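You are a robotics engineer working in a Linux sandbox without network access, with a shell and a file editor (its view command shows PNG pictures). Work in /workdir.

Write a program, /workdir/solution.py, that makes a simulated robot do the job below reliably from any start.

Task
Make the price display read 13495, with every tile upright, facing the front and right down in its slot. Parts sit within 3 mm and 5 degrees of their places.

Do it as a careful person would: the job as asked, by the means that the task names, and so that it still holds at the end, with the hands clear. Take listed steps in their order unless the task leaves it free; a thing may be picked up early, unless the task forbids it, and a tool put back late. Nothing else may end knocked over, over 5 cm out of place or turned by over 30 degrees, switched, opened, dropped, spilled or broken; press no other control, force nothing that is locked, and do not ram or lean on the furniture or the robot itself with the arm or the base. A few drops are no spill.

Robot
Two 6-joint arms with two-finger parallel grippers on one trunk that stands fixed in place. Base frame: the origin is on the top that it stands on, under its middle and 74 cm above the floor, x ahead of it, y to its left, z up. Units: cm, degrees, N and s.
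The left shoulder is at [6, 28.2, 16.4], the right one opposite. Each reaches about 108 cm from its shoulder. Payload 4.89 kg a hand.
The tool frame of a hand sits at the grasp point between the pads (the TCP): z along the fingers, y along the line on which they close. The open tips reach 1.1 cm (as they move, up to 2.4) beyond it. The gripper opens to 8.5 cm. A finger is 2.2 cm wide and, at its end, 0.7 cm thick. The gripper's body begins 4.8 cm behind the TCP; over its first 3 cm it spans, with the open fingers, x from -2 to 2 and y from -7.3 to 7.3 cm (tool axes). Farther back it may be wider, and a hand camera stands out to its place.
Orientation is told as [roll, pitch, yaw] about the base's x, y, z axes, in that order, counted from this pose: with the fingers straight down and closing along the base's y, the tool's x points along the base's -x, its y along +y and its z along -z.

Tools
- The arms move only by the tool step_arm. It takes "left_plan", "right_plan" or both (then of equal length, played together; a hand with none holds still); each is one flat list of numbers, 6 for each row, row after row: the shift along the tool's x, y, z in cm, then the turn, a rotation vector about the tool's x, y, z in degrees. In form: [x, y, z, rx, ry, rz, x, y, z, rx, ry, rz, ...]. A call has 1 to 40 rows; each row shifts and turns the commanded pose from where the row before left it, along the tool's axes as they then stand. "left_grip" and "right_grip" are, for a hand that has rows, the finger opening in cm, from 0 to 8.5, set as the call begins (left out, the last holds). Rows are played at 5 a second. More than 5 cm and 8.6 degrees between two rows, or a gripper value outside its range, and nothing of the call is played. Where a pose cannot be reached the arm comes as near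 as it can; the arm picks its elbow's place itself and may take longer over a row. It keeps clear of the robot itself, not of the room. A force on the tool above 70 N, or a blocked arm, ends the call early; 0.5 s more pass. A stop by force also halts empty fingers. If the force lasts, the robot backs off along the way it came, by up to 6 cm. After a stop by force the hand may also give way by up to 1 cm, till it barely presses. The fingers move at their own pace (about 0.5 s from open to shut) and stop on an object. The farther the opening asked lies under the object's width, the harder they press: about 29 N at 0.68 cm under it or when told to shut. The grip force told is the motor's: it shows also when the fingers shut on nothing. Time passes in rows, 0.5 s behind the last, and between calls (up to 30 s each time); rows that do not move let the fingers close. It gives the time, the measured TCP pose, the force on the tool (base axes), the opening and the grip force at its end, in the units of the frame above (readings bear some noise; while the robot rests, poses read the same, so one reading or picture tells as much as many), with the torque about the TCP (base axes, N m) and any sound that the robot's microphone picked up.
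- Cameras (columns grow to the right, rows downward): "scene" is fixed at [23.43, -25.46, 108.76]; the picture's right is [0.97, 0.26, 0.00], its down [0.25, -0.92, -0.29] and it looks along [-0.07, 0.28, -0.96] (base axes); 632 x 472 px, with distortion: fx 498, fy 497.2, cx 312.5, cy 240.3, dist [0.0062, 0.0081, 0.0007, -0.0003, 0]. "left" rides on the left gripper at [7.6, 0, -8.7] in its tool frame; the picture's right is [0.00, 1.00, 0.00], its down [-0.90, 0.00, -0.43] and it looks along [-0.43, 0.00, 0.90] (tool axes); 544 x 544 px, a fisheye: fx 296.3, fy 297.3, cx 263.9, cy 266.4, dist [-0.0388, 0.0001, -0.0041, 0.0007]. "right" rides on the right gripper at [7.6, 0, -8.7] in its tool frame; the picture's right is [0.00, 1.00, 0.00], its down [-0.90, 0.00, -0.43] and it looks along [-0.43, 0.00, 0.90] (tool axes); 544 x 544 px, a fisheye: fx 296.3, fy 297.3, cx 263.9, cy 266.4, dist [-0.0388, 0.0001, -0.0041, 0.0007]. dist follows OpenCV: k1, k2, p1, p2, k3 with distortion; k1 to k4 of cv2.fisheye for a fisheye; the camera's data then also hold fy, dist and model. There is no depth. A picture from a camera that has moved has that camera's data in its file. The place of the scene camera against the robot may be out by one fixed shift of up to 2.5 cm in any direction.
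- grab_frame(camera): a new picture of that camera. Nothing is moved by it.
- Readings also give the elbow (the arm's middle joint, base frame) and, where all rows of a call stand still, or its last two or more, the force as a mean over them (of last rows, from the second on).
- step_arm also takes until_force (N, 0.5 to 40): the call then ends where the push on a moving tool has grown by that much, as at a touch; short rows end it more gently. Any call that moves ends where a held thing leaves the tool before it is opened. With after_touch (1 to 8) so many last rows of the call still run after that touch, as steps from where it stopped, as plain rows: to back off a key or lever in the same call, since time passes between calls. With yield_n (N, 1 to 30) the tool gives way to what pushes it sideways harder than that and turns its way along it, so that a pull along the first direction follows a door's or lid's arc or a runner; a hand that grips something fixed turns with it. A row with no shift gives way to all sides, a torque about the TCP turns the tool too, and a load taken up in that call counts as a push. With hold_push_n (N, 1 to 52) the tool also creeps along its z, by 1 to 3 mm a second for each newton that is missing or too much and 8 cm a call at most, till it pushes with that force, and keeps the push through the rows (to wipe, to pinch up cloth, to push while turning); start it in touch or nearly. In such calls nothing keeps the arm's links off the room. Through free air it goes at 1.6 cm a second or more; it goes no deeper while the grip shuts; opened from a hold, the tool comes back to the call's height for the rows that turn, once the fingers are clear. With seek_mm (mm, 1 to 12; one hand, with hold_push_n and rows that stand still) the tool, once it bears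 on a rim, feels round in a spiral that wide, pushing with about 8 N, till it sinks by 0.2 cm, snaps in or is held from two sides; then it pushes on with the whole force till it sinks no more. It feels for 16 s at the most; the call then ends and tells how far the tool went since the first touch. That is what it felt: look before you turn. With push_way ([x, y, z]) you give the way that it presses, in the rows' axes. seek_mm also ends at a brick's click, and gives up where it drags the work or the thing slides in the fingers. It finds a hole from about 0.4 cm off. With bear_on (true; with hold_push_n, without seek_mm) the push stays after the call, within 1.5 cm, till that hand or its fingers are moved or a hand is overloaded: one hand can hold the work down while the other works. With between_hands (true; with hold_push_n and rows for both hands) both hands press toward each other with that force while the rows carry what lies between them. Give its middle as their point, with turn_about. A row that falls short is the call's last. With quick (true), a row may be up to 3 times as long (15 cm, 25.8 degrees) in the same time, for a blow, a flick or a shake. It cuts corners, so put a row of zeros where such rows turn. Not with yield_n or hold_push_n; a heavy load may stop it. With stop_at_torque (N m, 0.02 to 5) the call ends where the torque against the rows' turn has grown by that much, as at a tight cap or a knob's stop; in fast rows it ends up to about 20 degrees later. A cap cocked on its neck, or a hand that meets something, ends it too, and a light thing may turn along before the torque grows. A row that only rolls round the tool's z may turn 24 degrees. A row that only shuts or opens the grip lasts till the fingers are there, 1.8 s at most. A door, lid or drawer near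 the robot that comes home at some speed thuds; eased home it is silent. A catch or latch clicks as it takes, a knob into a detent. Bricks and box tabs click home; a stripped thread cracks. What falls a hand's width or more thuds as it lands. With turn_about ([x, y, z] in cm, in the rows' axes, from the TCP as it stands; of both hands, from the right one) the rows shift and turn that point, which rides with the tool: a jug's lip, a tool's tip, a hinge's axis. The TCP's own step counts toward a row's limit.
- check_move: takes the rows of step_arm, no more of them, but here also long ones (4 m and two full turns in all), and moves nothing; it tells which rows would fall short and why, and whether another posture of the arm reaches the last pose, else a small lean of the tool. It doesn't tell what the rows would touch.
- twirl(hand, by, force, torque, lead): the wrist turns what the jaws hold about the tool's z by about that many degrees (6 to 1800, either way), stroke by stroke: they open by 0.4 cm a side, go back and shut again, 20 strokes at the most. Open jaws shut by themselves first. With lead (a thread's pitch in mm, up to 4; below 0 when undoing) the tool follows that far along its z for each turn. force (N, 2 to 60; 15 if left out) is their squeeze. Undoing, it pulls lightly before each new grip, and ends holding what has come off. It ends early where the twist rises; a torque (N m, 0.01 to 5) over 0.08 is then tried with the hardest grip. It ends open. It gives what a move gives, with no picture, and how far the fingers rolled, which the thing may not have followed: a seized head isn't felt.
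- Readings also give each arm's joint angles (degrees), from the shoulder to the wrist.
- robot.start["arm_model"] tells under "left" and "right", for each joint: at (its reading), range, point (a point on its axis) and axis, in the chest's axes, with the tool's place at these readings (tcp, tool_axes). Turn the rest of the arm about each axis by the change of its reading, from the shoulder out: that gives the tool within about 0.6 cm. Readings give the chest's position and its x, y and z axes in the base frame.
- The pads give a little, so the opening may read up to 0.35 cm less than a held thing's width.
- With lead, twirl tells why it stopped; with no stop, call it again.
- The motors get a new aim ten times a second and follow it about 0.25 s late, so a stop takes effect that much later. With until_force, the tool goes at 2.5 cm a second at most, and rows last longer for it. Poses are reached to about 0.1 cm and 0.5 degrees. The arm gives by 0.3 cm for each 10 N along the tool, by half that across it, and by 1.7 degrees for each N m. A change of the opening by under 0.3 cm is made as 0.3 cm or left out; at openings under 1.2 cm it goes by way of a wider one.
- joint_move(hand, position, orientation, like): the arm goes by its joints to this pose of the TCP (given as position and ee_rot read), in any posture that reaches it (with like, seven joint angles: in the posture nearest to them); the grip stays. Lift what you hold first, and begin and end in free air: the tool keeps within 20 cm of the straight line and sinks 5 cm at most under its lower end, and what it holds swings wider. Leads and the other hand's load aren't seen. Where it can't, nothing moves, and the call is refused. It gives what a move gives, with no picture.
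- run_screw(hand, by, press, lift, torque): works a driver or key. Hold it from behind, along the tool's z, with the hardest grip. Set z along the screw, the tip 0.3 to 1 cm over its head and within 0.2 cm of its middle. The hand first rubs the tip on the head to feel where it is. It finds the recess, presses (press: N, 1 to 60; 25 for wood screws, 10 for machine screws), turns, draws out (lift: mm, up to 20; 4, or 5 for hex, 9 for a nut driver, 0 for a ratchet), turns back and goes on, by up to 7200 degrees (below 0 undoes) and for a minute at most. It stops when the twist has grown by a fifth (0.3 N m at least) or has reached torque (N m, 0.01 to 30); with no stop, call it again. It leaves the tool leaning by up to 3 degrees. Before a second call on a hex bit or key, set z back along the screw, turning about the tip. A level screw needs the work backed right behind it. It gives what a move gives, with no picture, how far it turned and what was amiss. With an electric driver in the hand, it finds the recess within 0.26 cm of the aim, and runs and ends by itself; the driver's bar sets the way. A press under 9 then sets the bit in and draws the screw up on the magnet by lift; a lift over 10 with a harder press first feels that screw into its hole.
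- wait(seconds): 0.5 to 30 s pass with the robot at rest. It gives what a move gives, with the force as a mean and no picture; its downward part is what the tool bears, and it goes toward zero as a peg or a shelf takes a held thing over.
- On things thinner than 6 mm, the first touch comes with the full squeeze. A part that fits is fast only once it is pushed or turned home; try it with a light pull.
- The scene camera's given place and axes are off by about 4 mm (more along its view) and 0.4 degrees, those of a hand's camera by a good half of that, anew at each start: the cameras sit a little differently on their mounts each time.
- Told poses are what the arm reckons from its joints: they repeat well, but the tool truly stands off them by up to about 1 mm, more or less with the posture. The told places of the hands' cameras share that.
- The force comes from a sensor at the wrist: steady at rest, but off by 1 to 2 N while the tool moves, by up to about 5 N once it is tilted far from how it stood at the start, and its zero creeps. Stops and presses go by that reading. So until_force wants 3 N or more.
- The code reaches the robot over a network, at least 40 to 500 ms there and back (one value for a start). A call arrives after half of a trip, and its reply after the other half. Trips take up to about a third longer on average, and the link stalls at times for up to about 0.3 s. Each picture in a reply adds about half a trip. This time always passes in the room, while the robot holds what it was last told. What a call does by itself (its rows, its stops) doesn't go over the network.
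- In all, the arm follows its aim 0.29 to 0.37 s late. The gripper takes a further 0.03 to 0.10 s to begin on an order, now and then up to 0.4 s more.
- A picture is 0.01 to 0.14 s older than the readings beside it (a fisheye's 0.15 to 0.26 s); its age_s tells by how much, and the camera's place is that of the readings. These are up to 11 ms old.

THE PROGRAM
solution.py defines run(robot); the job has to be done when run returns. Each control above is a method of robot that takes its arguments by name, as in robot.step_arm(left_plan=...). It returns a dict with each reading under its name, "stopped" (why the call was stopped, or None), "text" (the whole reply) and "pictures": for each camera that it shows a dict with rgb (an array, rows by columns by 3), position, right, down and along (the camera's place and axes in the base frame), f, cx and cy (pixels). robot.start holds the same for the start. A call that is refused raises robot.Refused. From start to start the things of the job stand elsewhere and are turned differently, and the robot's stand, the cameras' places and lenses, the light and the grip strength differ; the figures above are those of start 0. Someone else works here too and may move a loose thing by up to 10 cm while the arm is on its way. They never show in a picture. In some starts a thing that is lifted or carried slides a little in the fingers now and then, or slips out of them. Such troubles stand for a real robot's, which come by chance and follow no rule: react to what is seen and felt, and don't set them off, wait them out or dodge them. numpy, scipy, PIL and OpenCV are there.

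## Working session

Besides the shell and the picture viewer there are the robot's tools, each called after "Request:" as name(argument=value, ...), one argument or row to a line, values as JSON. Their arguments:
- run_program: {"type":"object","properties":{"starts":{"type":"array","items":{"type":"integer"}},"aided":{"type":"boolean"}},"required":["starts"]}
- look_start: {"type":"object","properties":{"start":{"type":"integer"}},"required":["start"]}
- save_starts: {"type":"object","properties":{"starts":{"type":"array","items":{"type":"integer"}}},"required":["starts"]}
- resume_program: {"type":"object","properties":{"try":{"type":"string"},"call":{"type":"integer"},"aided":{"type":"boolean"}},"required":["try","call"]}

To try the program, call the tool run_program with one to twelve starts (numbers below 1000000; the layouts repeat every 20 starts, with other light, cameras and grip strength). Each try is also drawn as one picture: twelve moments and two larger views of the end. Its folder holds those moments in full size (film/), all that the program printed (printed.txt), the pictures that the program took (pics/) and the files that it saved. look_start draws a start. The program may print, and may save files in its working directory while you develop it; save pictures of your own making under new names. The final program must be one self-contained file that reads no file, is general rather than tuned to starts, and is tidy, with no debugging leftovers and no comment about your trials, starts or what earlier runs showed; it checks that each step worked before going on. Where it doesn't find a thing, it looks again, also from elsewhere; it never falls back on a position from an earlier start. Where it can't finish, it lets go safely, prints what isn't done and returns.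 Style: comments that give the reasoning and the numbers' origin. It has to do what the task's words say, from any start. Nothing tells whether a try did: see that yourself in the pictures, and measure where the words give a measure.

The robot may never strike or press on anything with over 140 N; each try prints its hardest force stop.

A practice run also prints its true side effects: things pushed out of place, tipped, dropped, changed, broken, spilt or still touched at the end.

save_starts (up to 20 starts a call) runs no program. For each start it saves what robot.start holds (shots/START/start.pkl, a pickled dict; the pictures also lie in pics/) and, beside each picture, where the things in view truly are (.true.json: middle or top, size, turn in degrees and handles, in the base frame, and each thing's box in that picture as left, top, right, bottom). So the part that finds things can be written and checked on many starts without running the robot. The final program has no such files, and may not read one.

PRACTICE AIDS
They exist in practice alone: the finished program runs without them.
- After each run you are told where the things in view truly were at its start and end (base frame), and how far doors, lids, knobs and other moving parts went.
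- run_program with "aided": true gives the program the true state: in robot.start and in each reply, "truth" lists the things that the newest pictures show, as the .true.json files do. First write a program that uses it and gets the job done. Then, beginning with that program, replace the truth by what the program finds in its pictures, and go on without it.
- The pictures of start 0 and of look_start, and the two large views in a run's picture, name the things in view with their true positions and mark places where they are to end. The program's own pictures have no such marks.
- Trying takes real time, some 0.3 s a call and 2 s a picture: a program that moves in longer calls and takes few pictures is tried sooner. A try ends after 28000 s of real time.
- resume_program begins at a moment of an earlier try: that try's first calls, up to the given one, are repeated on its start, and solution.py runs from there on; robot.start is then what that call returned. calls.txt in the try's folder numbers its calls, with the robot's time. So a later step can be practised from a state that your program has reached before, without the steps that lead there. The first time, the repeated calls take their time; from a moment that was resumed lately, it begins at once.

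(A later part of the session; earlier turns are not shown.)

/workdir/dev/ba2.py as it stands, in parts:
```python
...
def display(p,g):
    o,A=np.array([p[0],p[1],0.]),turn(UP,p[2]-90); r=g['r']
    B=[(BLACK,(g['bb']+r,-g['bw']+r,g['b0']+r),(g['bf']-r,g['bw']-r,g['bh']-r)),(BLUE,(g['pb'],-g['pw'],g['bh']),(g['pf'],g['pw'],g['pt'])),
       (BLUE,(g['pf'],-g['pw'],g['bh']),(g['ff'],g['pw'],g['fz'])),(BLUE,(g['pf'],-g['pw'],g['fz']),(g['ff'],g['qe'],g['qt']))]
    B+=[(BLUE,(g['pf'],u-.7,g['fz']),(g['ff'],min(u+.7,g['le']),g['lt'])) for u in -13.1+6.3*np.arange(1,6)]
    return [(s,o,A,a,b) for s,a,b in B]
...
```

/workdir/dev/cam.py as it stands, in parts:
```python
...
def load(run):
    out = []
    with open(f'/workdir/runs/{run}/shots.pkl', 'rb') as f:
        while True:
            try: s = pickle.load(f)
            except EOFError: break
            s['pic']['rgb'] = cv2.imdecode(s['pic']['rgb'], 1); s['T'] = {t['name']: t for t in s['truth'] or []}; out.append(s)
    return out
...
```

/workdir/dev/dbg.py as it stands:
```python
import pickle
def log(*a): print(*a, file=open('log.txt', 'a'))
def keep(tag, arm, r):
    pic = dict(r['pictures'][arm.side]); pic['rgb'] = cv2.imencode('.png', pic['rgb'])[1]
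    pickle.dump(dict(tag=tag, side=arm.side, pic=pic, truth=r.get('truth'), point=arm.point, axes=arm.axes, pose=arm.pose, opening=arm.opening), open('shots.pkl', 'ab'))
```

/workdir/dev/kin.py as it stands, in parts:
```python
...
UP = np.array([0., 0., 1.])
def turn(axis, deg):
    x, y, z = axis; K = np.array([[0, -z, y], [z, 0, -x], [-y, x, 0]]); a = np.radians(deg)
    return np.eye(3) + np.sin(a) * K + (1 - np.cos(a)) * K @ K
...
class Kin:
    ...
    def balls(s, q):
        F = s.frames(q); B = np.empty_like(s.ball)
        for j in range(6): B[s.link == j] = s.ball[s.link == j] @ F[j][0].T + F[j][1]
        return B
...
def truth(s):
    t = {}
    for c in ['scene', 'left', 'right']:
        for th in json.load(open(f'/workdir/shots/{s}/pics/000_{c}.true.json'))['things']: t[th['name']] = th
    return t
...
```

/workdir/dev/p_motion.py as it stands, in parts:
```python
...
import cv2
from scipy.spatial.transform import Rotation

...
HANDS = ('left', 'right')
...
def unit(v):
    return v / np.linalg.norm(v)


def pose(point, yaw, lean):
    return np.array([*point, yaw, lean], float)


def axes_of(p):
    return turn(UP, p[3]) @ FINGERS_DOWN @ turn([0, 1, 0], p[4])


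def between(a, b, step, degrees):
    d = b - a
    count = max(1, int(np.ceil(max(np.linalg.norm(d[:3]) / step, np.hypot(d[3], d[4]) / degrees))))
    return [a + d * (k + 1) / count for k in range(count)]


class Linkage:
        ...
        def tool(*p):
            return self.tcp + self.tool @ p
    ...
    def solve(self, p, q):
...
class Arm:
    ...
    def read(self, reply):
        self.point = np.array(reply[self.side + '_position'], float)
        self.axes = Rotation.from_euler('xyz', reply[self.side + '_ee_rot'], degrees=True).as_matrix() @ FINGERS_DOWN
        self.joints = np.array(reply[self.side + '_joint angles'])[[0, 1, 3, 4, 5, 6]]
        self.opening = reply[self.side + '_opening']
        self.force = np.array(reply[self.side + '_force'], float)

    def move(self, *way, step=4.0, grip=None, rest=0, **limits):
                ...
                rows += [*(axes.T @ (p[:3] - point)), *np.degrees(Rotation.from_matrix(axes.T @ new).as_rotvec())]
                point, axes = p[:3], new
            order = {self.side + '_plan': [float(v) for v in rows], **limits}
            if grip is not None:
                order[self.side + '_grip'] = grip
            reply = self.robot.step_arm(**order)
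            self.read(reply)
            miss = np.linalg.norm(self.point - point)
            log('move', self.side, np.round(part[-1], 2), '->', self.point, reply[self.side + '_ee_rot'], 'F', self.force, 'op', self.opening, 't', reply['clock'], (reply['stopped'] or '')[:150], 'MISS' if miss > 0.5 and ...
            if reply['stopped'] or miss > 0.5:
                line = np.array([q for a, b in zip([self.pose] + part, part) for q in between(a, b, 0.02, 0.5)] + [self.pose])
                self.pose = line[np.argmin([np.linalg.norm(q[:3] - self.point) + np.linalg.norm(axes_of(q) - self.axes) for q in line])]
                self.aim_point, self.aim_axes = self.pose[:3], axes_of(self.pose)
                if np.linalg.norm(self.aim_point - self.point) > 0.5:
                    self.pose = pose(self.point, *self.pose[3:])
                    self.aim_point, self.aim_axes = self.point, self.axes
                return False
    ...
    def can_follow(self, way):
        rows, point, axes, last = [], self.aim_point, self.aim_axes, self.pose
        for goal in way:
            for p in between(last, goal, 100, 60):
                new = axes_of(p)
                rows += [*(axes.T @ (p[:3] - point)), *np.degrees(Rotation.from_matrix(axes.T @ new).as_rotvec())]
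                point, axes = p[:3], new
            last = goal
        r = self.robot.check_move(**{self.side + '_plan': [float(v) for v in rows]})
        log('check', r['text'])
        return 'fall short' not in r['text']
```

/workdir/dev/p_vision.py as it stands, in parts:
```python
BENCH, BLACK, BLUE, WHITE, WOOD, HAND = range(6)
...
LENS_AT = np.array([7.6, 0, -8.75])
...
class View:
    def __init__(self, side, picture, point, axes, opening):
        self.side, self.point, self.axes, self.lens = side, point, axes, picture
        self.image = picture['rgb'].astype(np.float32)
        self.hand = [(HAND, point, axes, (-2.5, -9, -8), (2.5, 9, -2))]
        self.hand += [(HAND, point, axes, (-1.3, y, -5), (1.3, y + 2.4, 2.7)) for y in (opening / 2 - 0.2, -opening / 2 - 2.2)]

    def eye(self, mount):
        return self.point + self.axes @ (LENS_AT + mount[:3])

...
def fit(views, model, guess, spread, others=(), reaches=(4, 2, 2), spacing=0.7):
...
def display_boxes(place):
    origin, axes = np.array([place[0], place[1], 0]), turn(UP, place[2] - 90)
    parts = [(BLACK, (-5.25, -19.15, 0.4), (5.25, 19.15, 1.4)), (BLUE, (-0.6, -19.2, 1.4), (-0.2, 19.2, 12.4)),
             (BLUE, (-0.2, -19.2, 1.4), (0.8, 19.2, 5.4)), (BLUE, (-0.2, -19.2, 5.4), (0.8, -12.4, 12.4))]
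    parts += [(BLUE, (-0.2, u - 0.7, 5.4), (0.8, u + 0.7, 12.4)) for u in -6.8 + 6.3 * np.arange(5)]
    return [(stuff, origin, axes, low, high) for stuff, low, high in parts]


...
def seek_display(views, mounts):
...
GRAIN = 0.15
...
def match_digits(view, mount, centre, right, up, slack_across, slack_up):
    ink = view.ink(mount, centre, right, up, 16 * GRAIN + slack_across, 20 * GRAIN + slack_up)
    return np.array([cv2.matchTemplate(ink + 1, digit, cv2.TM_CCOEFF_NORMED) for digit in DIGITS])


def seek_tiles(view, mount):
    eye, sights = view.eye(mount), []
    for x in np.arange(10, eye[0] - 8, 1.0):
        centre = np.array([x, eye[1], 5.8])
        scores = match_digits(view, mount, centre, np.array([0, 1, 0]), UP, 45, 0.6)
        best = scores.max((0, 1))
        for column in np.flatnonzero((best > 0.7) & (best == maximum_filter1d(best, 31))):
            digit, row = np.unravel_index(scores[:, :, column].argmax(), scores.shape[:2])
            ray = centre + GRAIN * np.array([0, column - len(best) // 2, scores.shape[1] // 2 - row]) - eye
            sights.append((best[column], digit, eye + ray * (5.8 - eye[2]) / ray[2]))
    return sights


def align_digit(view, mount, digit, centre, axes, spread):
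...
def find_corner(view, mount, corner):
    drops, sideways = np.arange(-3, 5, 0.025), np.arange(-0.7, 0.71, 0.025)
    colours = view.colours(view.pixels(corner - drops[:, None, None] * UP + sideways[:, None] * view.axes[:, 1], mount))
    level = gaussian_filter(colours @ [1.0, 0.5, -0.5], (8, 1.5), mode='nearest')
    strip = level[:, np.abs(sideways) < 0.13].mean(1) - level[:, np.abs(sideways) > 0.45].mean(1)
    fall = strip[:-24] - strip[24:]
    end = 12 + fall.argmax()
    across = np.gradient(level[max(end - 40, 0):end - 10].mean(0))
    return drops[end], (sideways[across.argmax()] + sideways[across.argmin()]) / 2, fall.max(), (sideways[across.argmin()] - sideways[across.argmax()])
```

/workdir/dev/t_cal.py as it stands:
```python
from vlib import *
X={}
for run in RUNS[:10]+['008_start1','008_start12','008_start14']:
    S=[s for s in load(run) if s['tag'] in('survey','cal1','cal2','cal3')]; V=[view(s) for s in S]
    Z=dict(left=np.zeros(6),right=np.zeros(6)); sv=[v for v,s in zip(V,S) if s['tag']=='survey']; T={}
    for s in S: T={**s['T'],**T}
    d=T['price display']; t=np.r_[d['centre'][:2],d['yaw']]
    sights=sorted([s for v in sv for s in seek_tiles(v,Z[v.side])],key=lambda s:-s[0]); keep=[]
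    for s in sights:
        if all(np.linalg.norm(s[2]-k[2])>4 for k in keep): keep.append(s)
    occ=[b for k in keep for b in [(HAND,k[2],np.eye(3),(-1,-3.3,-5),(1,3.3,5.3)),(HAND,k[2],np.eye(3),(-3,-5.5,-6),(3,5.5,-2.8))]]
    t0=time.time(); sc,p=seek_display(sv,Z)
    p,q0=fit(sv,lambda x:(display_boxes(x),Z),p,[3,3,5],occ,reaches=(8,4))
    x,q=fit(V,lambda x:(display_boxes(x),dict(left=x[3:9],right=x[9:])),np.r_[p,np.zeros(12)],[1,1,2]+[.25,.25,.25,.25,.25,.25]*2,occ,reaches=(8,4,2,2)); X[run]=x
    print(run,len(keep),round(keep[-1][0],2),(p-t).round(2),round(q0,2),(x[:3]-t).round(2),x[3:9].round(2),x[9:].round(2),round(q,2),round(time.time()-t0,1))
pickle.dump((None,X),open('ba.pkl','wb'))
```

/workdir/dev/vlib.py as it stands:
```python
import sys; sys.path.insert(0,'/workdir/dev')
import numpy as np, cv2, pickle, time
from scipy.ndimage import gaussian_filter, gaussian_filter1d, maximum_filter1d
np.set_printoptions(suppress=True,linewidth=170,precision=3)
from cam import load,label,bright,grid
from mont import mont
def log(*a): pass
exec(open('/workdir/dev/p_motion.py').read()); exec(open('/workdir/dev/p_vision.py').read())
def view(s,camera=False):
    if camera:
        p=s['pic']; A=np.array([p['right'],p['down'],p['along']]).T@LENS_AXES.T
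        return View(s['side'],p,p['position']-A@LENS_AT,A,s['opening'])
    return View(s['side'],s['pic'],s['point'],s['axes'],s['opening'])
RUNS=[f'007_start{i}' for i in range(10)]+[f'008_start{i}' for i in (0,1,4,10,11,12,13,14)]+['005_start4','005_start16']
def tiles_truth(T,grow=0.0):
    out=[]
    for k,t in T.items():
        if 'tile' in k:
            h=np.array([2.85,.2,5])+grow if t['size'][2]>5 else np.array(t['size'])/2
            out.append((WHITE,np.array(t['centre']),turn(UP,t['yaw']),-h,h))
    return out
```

```bash
cd /workdir/dev
cat > plan2.py <<'E'
from vlib import *
from kin import truth
class Rb: pass
def box_gap(B, c, yaw, half):
    return np.linalg.norm(np.maximum(np.abs((B - c) @ turn(UP, yaw)) - half, 0), axis=1)
need=np.array([1.0,4.0,4.5,2.5,2,0])
def gaps(arm, idle, way, q, last):
    k = arm.linkage; worst=np.ones(6)*99
    for g in way:
        for p in between(last, g, 6, 20):
            q = k.solve(p, q)
            if q is None: return -np.ones(6)*99,None
            B = k.balls(q); a, b = k.link >= 4, k.link <= 1; m=k.link<5
            worst = np.minimum(worst, [(box_gap(B[m], c + 7.5 * UP, yaw, [19.2, .8, 7.5]) - k.radius[m]).min(),(np.linalg.norm(B[a][:, None] - B[b], axis=2) - k.radius[a][:, None] - k.radius[b]).min(),
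                (np.linalg.norm(B[:, None] - idle[0], axis=2) - k.radius[:, None] - idle[1]).min(),
                (np.linalg.norm(B[:, :2] - [-3, 0], axis=1) - k.radius - 2.5).min(), (B[:,0]-k.radius).min()-(RX-65.5), 70-((B[:,1]-RY)+k.radius)[k.link>1].max()])
        last = g
    return worst-need,q
f=lambda g: f"{g.min():.1f}{'dsopwh'[g.argmin()]}"
for st in range(20):
    rb=Rb(); rb.start=pickle.load(open(f'/workdir/shots/{st}/start.pkl','rb')); T=truth(st)
    arms=[Arm(rb,h) for h in HANDS]
    d=T['price display']; c=np.array(d['centre'])*[1,1,0]; yaw=d['yaw']; M=turn(UP,yaw); u,n=M[:,0],-M[:,1]
    RX=round(T['digit one tile']['centre'][0]); RY=T['digit one tile']['centre'][1]-9.7
    out=[]; Q={a.side:a.joints for a in arms}
    ready=lambda a:pose([54,22*a.sign,48],0,0); park=lambda a:pose([56,24.5*a.sign,70],0,-70)
    for a in sorted(arms,key=lambda a:a.point[1]*a.sign):
        o=arms[a.side=='left']; idle=(o.linkage.balls(Q[o.side]),o.linkage.radius)
        g0,_=gaps(a,idle,[a.pose],a.joints,a.pose); g,q=gaps(a,idle,[ready(a)],a.joints,a.pose); g2,Q[a.side]=gaps(a,idle,[park(a)],q,ready(a)); a.qr=q
        out.append(f"{a.side[0]}{np.round(a.point).astype(int).tolist()}{np.round(rb.start[a.side+'_ee_rot']).astype(int).tolist()} {f(g0)} {f(g)} {f(g2)}")
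    for a in arms:
        o=arms[a.side=='left']; idle=(o.linkage.balls(Q[o.side]),o.linkage.radius)
        g,q=gaps(a,idle,[pose([54,14*a.sign,36],0,0),pose([54,14*a.sign,36],-168*a.sign,0),pose([52,14*a.sign,32],-168*a.sign,-25)],a.qr,ready(a)); out.append('sv '+f(g))
    print(st,c[:2],yaw,RX,' | '.join(out))
E
python plan2.py
```

```text
0 [15.5  3.9] 98.0 34 r[65, -28, 27][0, 0, 0] 8.3d 8.6d 10.1d | l[38, 28, 37][0, 0, 0] -0.4d 0.2d 1.7d | sv 2.4d | sv 10.7d
1 [23.6  7. ] 91.0 34 r[55, -9, 28][0, 0, 0] 15.6p 15.4p 15.4p | l[62, 42, 34][0, 0, 0] 5.3d 6.4d 11.3d | sv 11.9d | sv 15.4p
2 [20.3  4.8] 94.0 34 r[56, -4, 28][0, 0, 0] 15.3p 13.3d 13.3d | l[52, 46, 32][0, 0, 0] -0.3d 1.0d 7.3d | sv 8.1d | sv 14.0d
3 [18.3  3.1] 103.0 34 r[55, -10, 32][0, 0, 0] 15.6p 13.4d 13.5d | l[60, 35, 30][0, 0, 0] -0.4d 0.3d 3.2d | sv 3.9d | sv 14.2d
4 [16.9 13.1] 95.0 34 r[47, 6, 29][0, 0, 0] 8.9o 13.0o 15.4p | l[65, 28, 29][0, 0, 0] 1.3d 1.6d 2.6d | sv 3.0d | sv 15.3p
5 [24.4 -1.2] 77.0 39 l[53, 19, 26][0, 0, 0] 15.4p 15.4p 10.9w | r[52, -22, 34][0, 0, 0] 9.6d 9.4d 9.5d | sv 15.3p | sv 10.2d
6 [28.9  1.5] 81.0 44 r[55, -12, 30][0, 0, 0] 14.2w 14.9w 5.9w | l[48, 29, 36][0, 0, 0] 12.1w 14.6w 5.9w | sv 14.6w | sv 14.6w
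7 [23.8  1.9] 76.0 39 r[54, -17, 29][0, 0, 0] 11.6d 10.0d 10.1d | l[51, 24, 32][0, 0, 0] 15.5p 15.4p 10.9w | sv 15.3p | sv 10.8d
8 [21.7  9. ] 90.0 34 r[56, -4, 29][0, 0, 0] 15.3p 15.3p 15.4p | l[53, 43, 28][0, 0, 0] 2.7d 4.1d 9.4d | sv 10.0d | sv 15.3p
9 [15.3  7.1] 94.0 29 l[37, 20, 27][0, 0, 0] 3.7d 2.1d 2.2d | r[65, -28, 27][0, 0, 0] 9.6d 9.8d 11.1d | sv 2.8d | sv 11.6d
10 [17.2  8.1] 96.0 29 r[56, -8, 30][0, 0, 0] 15.6p 13.5d 13.6d | l[26, 29, 29][0, 0, 0] 1.1d 1.8d 3.2d | sv 3.8d | sv 14.2d
11 [22.1 16.6] 93.0 39 r[47, 2, 26][0, 0, 0] 13.6p 14.6p 10.9w | l[28, 38, 32][0, 0, 0] -1.8w 1.0w 7.8d | sv 8.0d | sv 15.4p
12 [26.2  7.1] 75.0 44 r[54, -16, 32][0, 0, 0] 15.1w 14.9d 5.9w | l[53, 28, 31][0, 0, 0] 15.8p 15.4p 5.9w | sv 14.6w | sv 14.6w
13 [13.2 -3.4] 88.0 24 l[66, 23, 29][0, 0, 0] 6.0d 6.1d 6.5d | r[49, -27, 34][0, 0, 0] 0.0d 0.5d 1.5d | sv 7.1d | sv 2.2d
14 [19.7  5.7] 88.0 34 r[55, -11, 28][0, 0, 0] 14.6d 11.7d 11.8d | l[60, 49, 27][0, 0, 0] 0.7d 1.7d 8.6d | sv 9.3d | sv 12.5d
15 [22.5  6.3] 83.0 34 r[54, -17, 31][0, 0, 0] 14.5d 13.1d 13.2d | l[51, 34, 33][0, 0, 0] 8.6d 9.7d 12.9d | sv 13.6d | sv 13.8d
16 [30.9  4.4] 83.0 44 r[61, -22, 27][0, 0, 0] 15.5p 15.4p 5.9w | l[63, 41, 34][0, 0, 0] 15.9d 15.4p 5.9w | sv 14.6w | sv 14.6w
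17 [27.6  4. ] 81.0 44 r[53, -18, 33][0, 0, 0] 15.3p 15.3p 5.9w | l[53, 30, 37][0, 0, 0] 16.1p 15.5p 5.9w | sv 14.6w | sv 14.6w
18 [28.   5.6] 80.0 44 r[61, -22, 34][0, 0, 0] 15.5p 15.4p 5.9w | l[49, 28, 36][0, 0, 0] 13.1w 15.1w 5.9w | sv 14.6w | sv 14.6w
19 [25.7  5.7] 86.0 44 r[54, -15, 26][0, 0, 0] 15.0w 15.3p 5.9w | l[51, 24, 33][0, 0, 0] 14.6d 14.8d 5.9w | sv 14.6w | sv 14.6w
```

```bash
cd /workdir/dev && python - <<'E'
s=open('p_vision.py').read()
a=s.index("    across = np.gradient(level[max"); b=s.index("sideways[across.argmax()])\n",s.index("return drops[end]"))+len("sideways[across.argmax()])\n")
s=s[:a]+"    return drops[end] if fall.max() > 18 else None\n"+s[b:]
s=s.replace('''    def __init__(self, side, picture, point, axes, opening):''','''    def __init__(self, side, picture, point, axes, opening):''').replace('''(1.3, y + 2.4, 2.7)) for y in (opening / 2 - 0.2, -opening / 2 - 2.2)]
''','''(1.3, y + 2.4, 2.7)) for y in (opening / 2 - 0.2, -opening / 2 - 2.2)]
        if 0.2 < opening < 0.7:
            self.hand.append((HAND, point, axes, (-8, -0.45, 0), (7, 0.45, 14)))
''')
s=s.replace("(best > 0.7)","(best > 0.8)")
open('p_vision.py','w').write(s)
s=open('p_motion.py').read()
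s=s.replace("from scipy.spatial.transform import Rotation","from scipy.ndimage import gaussian_filter, gaussian_filter1d, maximum_filter1d\nfrom scipy.spatial.transform import Rotation")
a=s.index("            log('move'"); b=s.index("\n",a)
s=s[:a]+"            log('move', self.side, np.round(part[-1], 2), '->', self.point, reply[self.side + '_ee_rot'], 'F', self.force, 'op', self.opening, 't', reply['clock'], (reply['stopped'] or '')[:60], 'MISS' if miss > 0.5 and not reply['stopped'] else '', reply.get('sound', ''))"+s[b:]
s=s.replace("        log('check', r['text'])\n","        if 'fall short' in r['text']: log('check', r['text'])\n")
open('p_motion.py','w').write(s)
E
cat > p_job.py <<'E'
PRICE = (1, 3, 4, 9, 5)
RACKED_Z, FLOOR_Z, MOUTH_Z, CARRY_Z = 5.8, 5.0, 12.4, 18.0
TIPS, BITE = 2.4, 3.3
SEARCH = [(0, 0), (0, 0), (0, 0.15), (0, -0.15), (0.15, 0), (-0.15, 0), (0.15, 0.2), (-0.15, -0.2), (0.15, -0.2), (-0.15, 0.2)]


class Setback(Exception):
    pass


def box_gap(points, centre, axes, half):
    return np.linalg.norm(np.maximum(np.abs((points - centre) @ axes) - half, 0), axis=1)


def tips_height(lean):
    return TIPS * np.cos(np.radians(lean)) + 1.1 * abs(np.sin(np.radians(lean)))


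def raised(p, z):
    return pose([p[0], p[1], z], p[3], p[4])


class Job:
    def __init__(self, robot):
        self.robot = robot
        self.arms = [Arm(robot, side) for side in HANDS]
        self.mounts = {side: np.zeros(6) for side in HANDS}
        self.display = None
        self.racked = {}
        self.filled = set()

    def other(self, arm):
        return self.arms[arm is self.arms[0]]

    def on_display(self, front, along, up):
        return np.array([*self.display[:2], 0]) + turn(UP, self.display[2] - 90) @ [front, along, up]

    def in_slot(self, slot, z, front=0.0, along=0.0):
        return self.on_display(0.2 + front, -9.95 + 6.3 * slot + along, z)

    # ---- moving about

    def ready(self, arm):
        return pose([54, 22 * arm.sign, 48], 0, 0)

    def parked(self, arm):
        return pose([56, 24.5 * arm.sign, 70], 0, -70)

    def clearance(self, arm, way, idle_joints=None):
        body, idle = arm.linkage, self.other(arm).linkage
        idle_balls = idle.balls(self.other(arm).joints if idle_joints is None else idle_joints)
        hand, shoulder = body.link >= 4, body.link <= 1
        joints, last, least = arm.joints, arm.pose, np.inf
        for goal in way:
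            for p in between(last, goal, 8, 30):
                joints = body.solve(p, joints)
                if joints is None:
                    return -np.inf
                balls = body.balls(joints)
                gaps = [cdist(balls[hand], balls[shoulder]) - body.radius[hand, None] - body.radius[shoulder] - 4.0,
                        cdist(balls, idle_balls) - body.radius[:, None] - idle.radius - 4.5,
                        np.linalg.norm(balls[:, :2] - [-3, 0], axis=1) - body.radius - 5.0]
                if self.display is not None:
                    gap = box_gap(balls, self.on_display(0, 0, 7.5), turn(UP, self.display[2] - 90), [0.8, 19.2, 7.5])
                    gaps.append((gap - body.radius - 1.0)[body.link < 5])
                if self.racked:
                    rack_x, rack_y, _ = np.mean([centre for centre, _ in self.racked.values()], 0)
                    gaps += [balls[:, 0] - body.radius - (rack_x - 63.5), (rack_y + 70 - balls[:, 1] - body.radius)[body.link > 1]]
                least = min(least, *(gap.min() for gap in gaps))
            last = goal
        return least

    def routes(self, arm, goal):
        start = [self.ready(arm)] if arm.pose[2] > 55 else []
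        here, hub = (start or [arm.pose])[0], [54, 14 * arm.sign, 36]
        return [start + way for way in ([goal], [raised(here, max(here[2], 32)), raised(goal, max(goal[2], 32)), goal],
                                        [pose(hub, here[3], 0), pose(hub, goal[3], 0), goal])]

    def route(self, arm, goal, idle_joints=None):
        rated = []
        for way in self.routes(arm, goal):
            rated.append((min(self.clearance(arm, way, idle_joints), 1.5), way))
            if rated[-1][0] == 1.5:
                break
        return max(rated, key=lambda r: r[0])

    def park(self, arm):
        if arm.pose[2] < 55:
            arm.move(*self.route(arm, self.ready(arm))[1], self.parked(arm))

    def travel(self, arm, goal, **options):
        self.park(self.other(arm))
        room, way = self.route(arm, goal)
        log('travel', arm.side, goal.round(1), 'room', round(room, 1), len(way))
        return room > -1 and arm.move(*way, rest=2, **options)

    # ---- seeing

    def look(self, arm, tag):
        reply = self.robot.grab_frame(camera=arm.side)
        keep(tag, arm, reply)
        return View(arm.side, reply['pictures'][arm.side], arm.point, arm.axes, arm.opening)

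    def clutter(self):
        boxes = []
        for centre, axes in self.racked.values():
            boxes += [(HAND, centre, axes, (-1, -3.3, -5), (1, 3.3, 5.3)), (HAND, centre, axes, (-3, -5.5, -6), (3, 5.5, -2.8))]
        return boxes + [(HAND, self.in_slot(slot, FLOOR_Z), turn(UP, self.display[2] - 90), (-0.5, -3.1, 0), (0.5, 3.1, 10.3))
                        for slot in self.filled]

    def refit_display(self, views, spread=0.5, reaches=(5, 2, 2), least=0.6):
        place, share = fit(views, lambda x: (display_boxes(x), self.mounts), self.display, [spread, spread, 2 * spread],
                           self.clutter(), reaches)
        log('refit', (place - self.display).round(2), place.round(2), 'share', round(share, 2))
        if share > least:
            self.display = place
        return share > least

    def survey(self, arms):
        for x, y, z in ((52, 14, 32), (58, 32, 36), (62, -2, 42)):
            for arm in arms:
                if self.travel(arm, pose([x, y * arm.sign, z], -168 * arm.sign, -25)):
                    yield self.look(arm, 'survey')

    def note_tiles(self, view):
        sights = sorted(seek_tiles(view, self.mounts[view.side]), key=lambda s: -s[0])
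        found = {}
        for score, digit, centre in sights:
            if digit not in found and all(np.linalg.norm(centre - known) > 4 for known in found.values()):
                found[digit] = centre
        log('tiles', {int(d): c.round(1).tolist() for d, c in found.items()})
        self.racked.update({digit: (centre, np.eye(3)) for digit, centre in found.items()})
        return found

    def find_display(self, arms, with_tiles=False):
        views = []
        for view in self.survey(arms):
            views.append(view)
            if with_tiles:
                self.note_tiles(view)
            if len(views) < 2 or (with_tiles and not set(PRICE) <= set(self.racked) and len(views) < 6):
                continue
            score, place = seek_display(views, self.mounts)
            log('seek', score, place)
            if score > 0.25:
                self.display = np.array(place, float)
                if self.refit_display(views, 3, (8, 4, 4), 0.25):
                    return views
        raise Setback('the display is not to be seen')

    def view_display(self, arm, front, along, up, yaw, lean, tag):
        for further in (0, 4, 8, 14):
            goal = pose(self.on_display(front + further, along, up + further / 2), np.clip(self.display[2] - 90 + yaw, -172, 172), lean)
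            self.park(self.other(arm))
            if self.route(arm, goal)[0] > 0.5 and self.travel(arm, goal):
                return [self.look(arm, tag)]
        return []

    def calibrate(self):
        views = self.find_display(self.arms, with_tiles=True)
        for arm in self.arms[::-1]:
            for front, along, up, yaw, lean in ((8, 0, 21, -170, -10), (6, -4, 21, -90, 0), (8, 0, 23, 0, 0), (6, 4, 21, 90, 0)):
                views += self.view_display(arm, front, along * arm.sign, up, yaw * arm.sign, lean, 'cal')
        x, share = fit(views, lambda x: (display_boxes(x), dict(left=x[3:9], right=x[9:])), np.r_[self.display, np.zeros(12)],
                       [1, 1, 2] + [0.25] * 12, self.clutter(), (8, 4, 2, 2))
        log('calibrated', x.round(2), share, len(views))
        if share < 0.75 or len(views) < 8:
            raise Setback('the pictures of the display do not agree')
        self.display, self.mounts = x[:3], dict(left=x[3:9], right=x[9:])

    def read_display(self, arm):
        for _ in range(2):
            views = self.view_display(arm, 20, 0, 24, -170 * arm.sign, -40, 'read')
            if views and self.refit_display(views, 1, (8, 4, 2, 2)):
                break
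            self.find_display([arm])
        else:
            raise Setback('the display cannot be read')
        view, mount, axes, heights = views[0], self.mounts[arm.side], turn(UP, self.display[2] - 90), {}
        for slot, digit in enumerate(PRICE):
            middle = self.in_slot(slot, FLOOR_Z + 5 + 3.3)
            scores = match_digits(view, mount, middle + 0.2 * axes[:, 0], axes[:, 1], UP, 0.45, 4.2)
            best, row, _ = np.unravel_index(scores.argmax(), scores.shape)
            if best == digit and scores.max() > 0.65:
                middle += GRAIN * (scores.shape[1] // 2 - row) * UP
                centre, _, score = align_digit(view, mount, digit, middle, axes, np.array([0.02, 0.3, 0.5, 1, 1, 0.5]))
                heights[slot] = centre[2] - 5 - FLOOR_Z
                log('   slot', slot, digit, round(scores.max(), 2), round(score, 2), 'height', round(heights[slot], 2))
        self.filled = set(heights)
        return heights

    # ---- handling a tile

    def grasp_pose(self, centre, axes, flip, lean):
        yaw = np.degrees(np.arctan2(axes[1, 1], axes[0, 1])) + flip
        toward_camera = -turn(UP, yaw)[:, 0]
        lean += np.degrees(np.arcsin(axes[:, 2] @ toward_camera))
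        pads = centre + (5 - BITE) * (axes[:, 2] @ toward_camera * toward_camera + UP)
        return pose(pads + tips_height(lean) * UP - 2.0 * np.sin(np.radians(lean)) * toward_camera, yaw, lean)

    def holding_pose(self, foot, place, flip, lean):
        p = pose(place, self.display[2] + flip, lean)
        return pose(place - axes_of(p) @ foot, *p[3:])

    def foot_in_hand(self, centre, axes, point, tool):
        return tool.T @ (centre - 5 * axes[:, 2] - point) * [1, 0, 1]

    def showing_pose(self, foot, slot, flip, lean):
        p = self.holding_pose(foot, self.in_slot(slot, CARRY_Z, 2.8), flip, lean)
        along = turn(UP, self.display[2])[:, 0]
        eye, corner = p[:3] + axes_of(p) @ LENS_AT, self.lower_corner(foot, p[:3], axes_of(p))
        behind = (eye + (corner - eye) * (eye[2] - 1.4) / (eye[2] - corner[2]) - self.on_display(0, 0, 0)) @ along
        return pose(p[:3] + (np.clip(behind, -13, 13) - behind) * along, *p[3:])

    def lower_corner(self, foot, point, tool):
        return point + tool @ foot + 2.85 * unit(tool[:, 0] * [1, 1, 0])

    def plan(self, slot, centre, axes):
        options = []
        for arm in self.arms:
            other = self.other(arm)
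            idle = other.linkage.solve(self.parked(other), other.linkage.solve(self.ready(other), other.linkage.at))
            for flip in (0, -180):
                for lean in (0, -15, -30):
                    grasp = self.grasp_pose(centre, axes, flip, lean)
                    foot = self.foot_in_hand(centre, axes, grasp[:3], axes_of(grasp))
                    inspect = pose((centre + 9 * axes[:, 0]) * [1, 1, 0] + 20 * UP, grasp[3], lean)
                    show = self.showing_pose(foot, slot, flip, lean)
                    over = self.holding_pose(foot, self.in_slot(slot, CARRY_Z), flip, lean)
                    core = [raised(grasp, 16), grasp, raised(grasp, show[2]), show, over, raised(over, MOUTH_Z + 2.5)]
                    room = self.clearance(arm, self.routes(arm, inspect)[-1] + core, idle)
                    merit = min(room, 2) + 0.02 * lean + 0.001 * room - 0.002 * np.linalg.norm(centre - arm.linkage.point[0])
                    options.append((merit, room, arm, flip, lean, inspect, core))
        for _, room, arm, flip, lean, inspect, core in sorted(options, key=lambda option: -option[0]):
            if room > -1:
                self.park(self.other(arm))
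                if arm.can_follow(self.route(arm, inspect)[1] + core):
                    log('=== plan', slot, arm.side, flip, lean, 'room', round(room, 1))
                    return arm, flip, lean, inspect
        raise Setback('no arm has room to bring the tile to its slot')

    def inspect(self, arm, digit):
        view, mount, (centre, axes) = self.look(arm, 'inspect'), self.mounts[arm.side], self.racked[digit]
        front, right = unit(axes[:, 0] * [1, 1, 0]), unit(axes[:, 1] * [1, 1, 0])
        scores = match_digits(view, mount, centre, right, UP, 1.8, 3.6)
        best, row, column = np.unravel_index(scores.argmax(), scores.shape)
        eye = view.eye(mount)
        ray = centre + GRAIN * ((column - scores.shape[2] // 2) * right + (scores.shape[1] // 2 - row) * UP) - eye
        centre = eye + ray * (RACKED_Z - eye[2]) / ray[2] - 0.2 * front
        centre, axes, score = align_digit(view, mount, digit, centre, np.c_[front, right, UP], np.array([1, 1, 0.02, 2, 1.5, 1]))
        log('inspect', digit, best, round(scores.max(), 2), round(score, 2), centre.round(2), Rotation.from_matrix(axes).as_rotvec(degrees=True).round(1))
        if best != digit or score < 0.85:
            return False
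        self.racked[digit] = centre, axes
        return True

    def pick(self, arm, digit, flip, lean):
        centre, axes = self.racked[digit]
        grasp = self.grasp_pose(centre - 4.1 * (axes[:, 2] @ axes[:, 0].round()) * axes[:, 0].round(), axes, flip, lean)
        if not (arm.move(raised(grasp, 16), grip=3.0) and arm.move(grasp, step=0.6, until_force=8)):
            arm.move(raised(arm.pose, 20))
            raise Setback('the fingers met something on their way to the tile')
        arm.move(arm.pose, grip=0.0, rest=2)
        if not 0.2 < arm.opening < 0.7:
            arm.move(arm.pose, raised(arm.pose, 20), step=1.0, grip=3.0)
            raise Setback('the fingers did not close on the tile')
        return self.foot_in_hand(centre, axes, arm.point, arm.axes)

    def carry(self, arm, *way, **options):
        arrived = arm.move(*way, **options)
        if arm.opening < 0.2:
            arm.move(raised(arm.pose, max(arm.pose[2], 22)), grip=3.0)
            raise Setback('the tile slipped out of the fingers')
        return arrived

    def insert(self, arm, slot, foot, flip, lean):
        show = self.showing_pose(foot, slot, flip, lean)
        self.carry(arm, raised(arm.pose, arm.pose[2] + 2.5), step=1.0)
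        self.carry(arm, raised(arm.pose, show[2]), show, step=3.0, rest=2)
        views = [self.look(arm, 'front')]
        if not self.refit_display(views):
            raise Setback('display moved')
        mount = self.mounts[arm.side]
        corner, eye = self.lower_corner(foot, arm.point, arm.axes), views[0].eye(mount)
        drop = find_corner(views[0], mount, corner)
        log('drop', drop)
        ray = arm.axes.T @ (corner - (drop or 0) * UP - eye)
        down = arm.axes.T @ -UP
        foot = foot + (drop or 0) * down
        self.carry(arm, self.holding_pose(foot, self.in_slot(slot, CARRY_Z), flip, lean),
                   self.holding_pose(foot, self.in_slot(slot, 16.5), flip, lean), step=2.0)
        self.carry(arm, self.holding_pose(foot, self.in_slot(slot, MOUTH_Z + 1.2), flip, lean), step=0.5, rest=2, until_force=5)
        self.refit_display(views + [self.look(arm, 'hover')])
        for attempt, (front, along) in enumerate(SEARCH):
            hover = self.holding_pose(foot, self.in_slot(slot, MOUTH_Z + 0.8, front, along), flip, lean)
            self.carry(arm, raised(arm.pose, hover[2]), hover, rest=1)
            if self.carry(arm, raised(hover, hover[2] - 2.2), step=0.2, until_force=5):
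                break
            self.carry(arm, arm.pose, rest=2)
            error = (arm.point + arm.axes @ foot)[2] - MOUTH_Z
            log('BLOCKED', slot, front, along, 'error', round(error, 2), arm.force)
            if attempt == 0:
                foot = foot + error * ray / (ray @ down)
        else:
            raise Setback('the tile does not go into its slot')
        self.carry(arm, raised(hover, MOUTH_Z + 0.25 + tips_height(lean)), step=0.4, until_force=7)
        log('lowered', 'foot z', (arm.point + arm.axes @ foot)[2].round(2), arm.force)
        arm.move(arm.pose, grip=2.0, rest=2)
        arm.move(raised(arm.pose, 22), step=1.5)

    def place(self, slot):
        digit = PRICE[slot]
        arm, flip, lean, inspect = self.plan(slot, *self.racked[digit])
        if not (self.travel(arm, inspect, grip=3.0) and self.inspect(arm, digit)):
            raise Setback(f'tile {digit} is not where it stood')
        self.insert(arm, slot, self.pick(arm, digit, flip, lean), flip, lean)
        self.filled.add(slot)
        return self.read_display(arm)


def run(robot):
    job = Job(robot)
    for arm in sorted(job.arms, key=lambda arm: arm.point[1] * arm.sign):
        arm.move(job.ready(arm), job.parked(arm))
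    job.calibrate()
    for slot in range(5):
        for attempt in range(3):
            try:
                if slot in job.place(slot):
                    break
            except Setback as why:
                print('slot', slot, why)
                log('SETBACK', why)
                if any(0.2 < arm.opening < 0.7 for arm in job.arms): return
    for arm in job.arms:
        job.park(arm)
E
sed -i 's/^from scipy.spatial.transform import Rotation/from scipy.spatial.distance import cdist\nfrom scipy.spatial.transform import Rotation/' p_motion.py
cat > build.sh <<'E'
#!/bin/bash
cd /workdir; cat dev/p_motion.py dev/dbg.py dev/p_vision.py dev/p_job.py $1 > solution.py; python -c "import ast;ast.parse(open('solution.py').read())" && wc -l solution.py
E
chmod +x build.sh; ./build.sh
```

```text
721 solution.py
```

Request:
run_program(
  starts=[3,4,10,13],
  aided=true,
)

```text
start 3: the program ran to its end; ended at 286 s after 124 calls; force stops 0; side effects: none; picture: runs/009_start3/film.png
truly, at the start (base frame, cm): price display middle [18.3, 3.1, 6.2], turned 103.0 degrees; digit one tile middle [33.8, 14.7, 5.8], turned 90.0 degrees; digit three tile middle [34.2, 37.2, 5.8], turned 90.0 degrees; digit four tile middle [34.2, -12.3, 5.8], turned 90.0 degrees; digit nine tile middle [34.2, -27.3, 5.8], turned 90.0 degrees; digit five tile middle [33.8, 29.7, 5.8], turned 90.0 degrees; digit seven tile middle [33.8, -4.7, 5.8], turned 90.0 degrees; digit two tile middle [34.2, -19.8, 5.8], turned 90.0 degrees; digit eight tile middle [33.8, 22.2, 5.8], turned 90.0 degrees
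truly, at the end (base frame, cm): price display middle [18.3, 3.1, 6.2], turned 103.0 degrees; digit one tile middle [20.8, -6.6, 10.0], turned 103.0 degrees; digit three tile middle [19.4, -0.4, 10.0], turned 103.0 degrees; digit four tile middle [18.0, 5.7, 10.0], turned 103.0 degrees; digit nine tile middle [16.5, 11.9, 10.0], turned 103.0 degrees; digit five tile middle [15.1, 18.0, 10.0], turned 103.0 degrees

start 4: the program ran to its end; ended at 307 s after 125 calls; force stops 0; side effects: none; picture: runs/009_start4/film.png
truly, at the start (base frame, cm): price display middle [16.9, 13.1, 6.2], turned 95.0 degrees; digit one tile middle [33.8, 24.7, 5.8], turned 90.0 degrees; digit three tile middle [34.2, 47.2, 5.8], turned 90.0 degrees; digit four tile middle [34.2, -2.3, 5.8], turned 90.0 degrees; digit nine tile middle [34.2, -17.3, 5.8], turned 90.0 degrees; digit five tile middle [33.8, 39.7, 5.8], turned 90.0 degrees; digit seven tile middle [33.8, 5.3, 5.8], turned 90.0 degrees; digit two tile middle [34.2, -9.8, 5.8], turned 90.0 degrees; digit eight tile middle [33.8, 32.2, 5.8], turned 90.0 degrees
truly, at the end (base frame, cm): price display middle [16.9, 13.1, 6.2], turned 95.0 degrees; digit one tile middle [18.0, 3.2, 10.0], turned 95.0 degrees; digit three tile middle [17.4, 9.4, 10.0], turned 95.0 degrees; digit four tile middle [16.9, 15.8, 10.0], turned 95.0 degrees; digit nine tile middle [16.4, 22.1, 10.0], turned 95.0 degrees; digit five tile middle [15.8, 28.3, 10.0], turned 95.0 degrees

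start 10: the program ran to its end; ended at 296 s after 123 calls; force stops 0; side effects: none; picture: runs/009_start10/film.png
truly, at the start (base frame, cm): price display middle [17.2, 8.1, 6.2], turned 96.0 degrees; digit one tile middle [28.8, 19.8, 5.8], turned 90.0 degrees; digit three tile middle [29.2, 42.3, 5.8], turned 90.0 degrees; digit four tile middle [29.2, -7.2, 5.8], turned 90.0 degrees; digit nine tile middle [29.2, -22.2, 5.8], turned 90.0 degrees; digit five tile middle [28.8, 34.8, 5.8], turned 90.0 degrees; digit eight tile middle [28.8, 27.3, 5.8], turned 90.0 degrees; digit two tile middle [29.2, -14.7, 5.8], turned 90.0 degrees; digit seven tile middle [28.8, 0.3, 5.8], turned 90.0 degrees
truly, at the end (base frame, cm): price display middle [17.2, 8.1, 6.2], turned 96.0 degrees; digit one tile middle [18.4, -1.9, 10.0], turned 96.0 degrees; digit three tile middle [17.8, 4.4, 10.0], turned 96.0 degrees; digit four tile middle [17.1, 10.7, 10.0], turned 96.0 degrees; digit nine tile middle [16.5, 17.0, 10.0], turned 96.0 degrees; digit five tile middle [15.9, 23.3, 10.0], turned 95.0 degrees

start 13: the program crashed; ended at 57 s after 16 calls; force stops 0; side effects: none; picture: runs/009_start13/film.png
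truly, at the start (base frame, cm): price display middle [13.2, -3.4, 6.2], turned 88.0 degrees; digit one tile middle [23.8, 9.7, 5.8], turned 90.0 degrees; digit three tile middle [24.2, 32.2, 5.8], turned 90.0 degrees; digit four tile middle [24.2, -17.3, 5.8], turned 90.0 degrees; digit nine tile middle [24.2, -32.3, 5.8], turned 90.0 degrees; digit five tile middle [23.8, 24.7, 5.8], turned 90.0 degrees; digit two tile middle [24.2, -24.8, 5.8], turned 90.0 degrees; digit seven tile middle [23.8, -9.7, 5.8], turned 90.0 degrees
truly, at the end (base frame, cm): price display middle [13.2, -3.4, 6.2], turned 88.0 degrees; digit one tile middle [23.8, 9.7, 5.8], turned 90.0 degrees; digit three tile middle [24.2, 32.2, 5.8], turned 90.0 degrees; digit four tile middle [24.2, -17.3, 5.8], turned 90.0 degrees; digit nine tile middle [24.2, -32.3, 5.8], turned 90.0 degrees; digit five tile middle [23.8, 24.7, 5.8], turned 90.0 degrees; digit seven tile middle [23.8, -9.7, 5.8], turned 90.0 degrees; digit eight tile middle [23.8, 17.2, 5.8], turned 90.0 degrees; digit two tile middle [24.2, -24.8, 5.8], turned 90.0 degrees
Traceback (most recent call last):
  File "solution.py", line 710, in run
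    job.calibrate()
    ~~~~~~~~~~~~~^^
  File "solution.py", line 553, in calibrate
    raise Setback('the pictures of the display do not agree')
<run_path>.Setback: the pictures of the display do not agree
```

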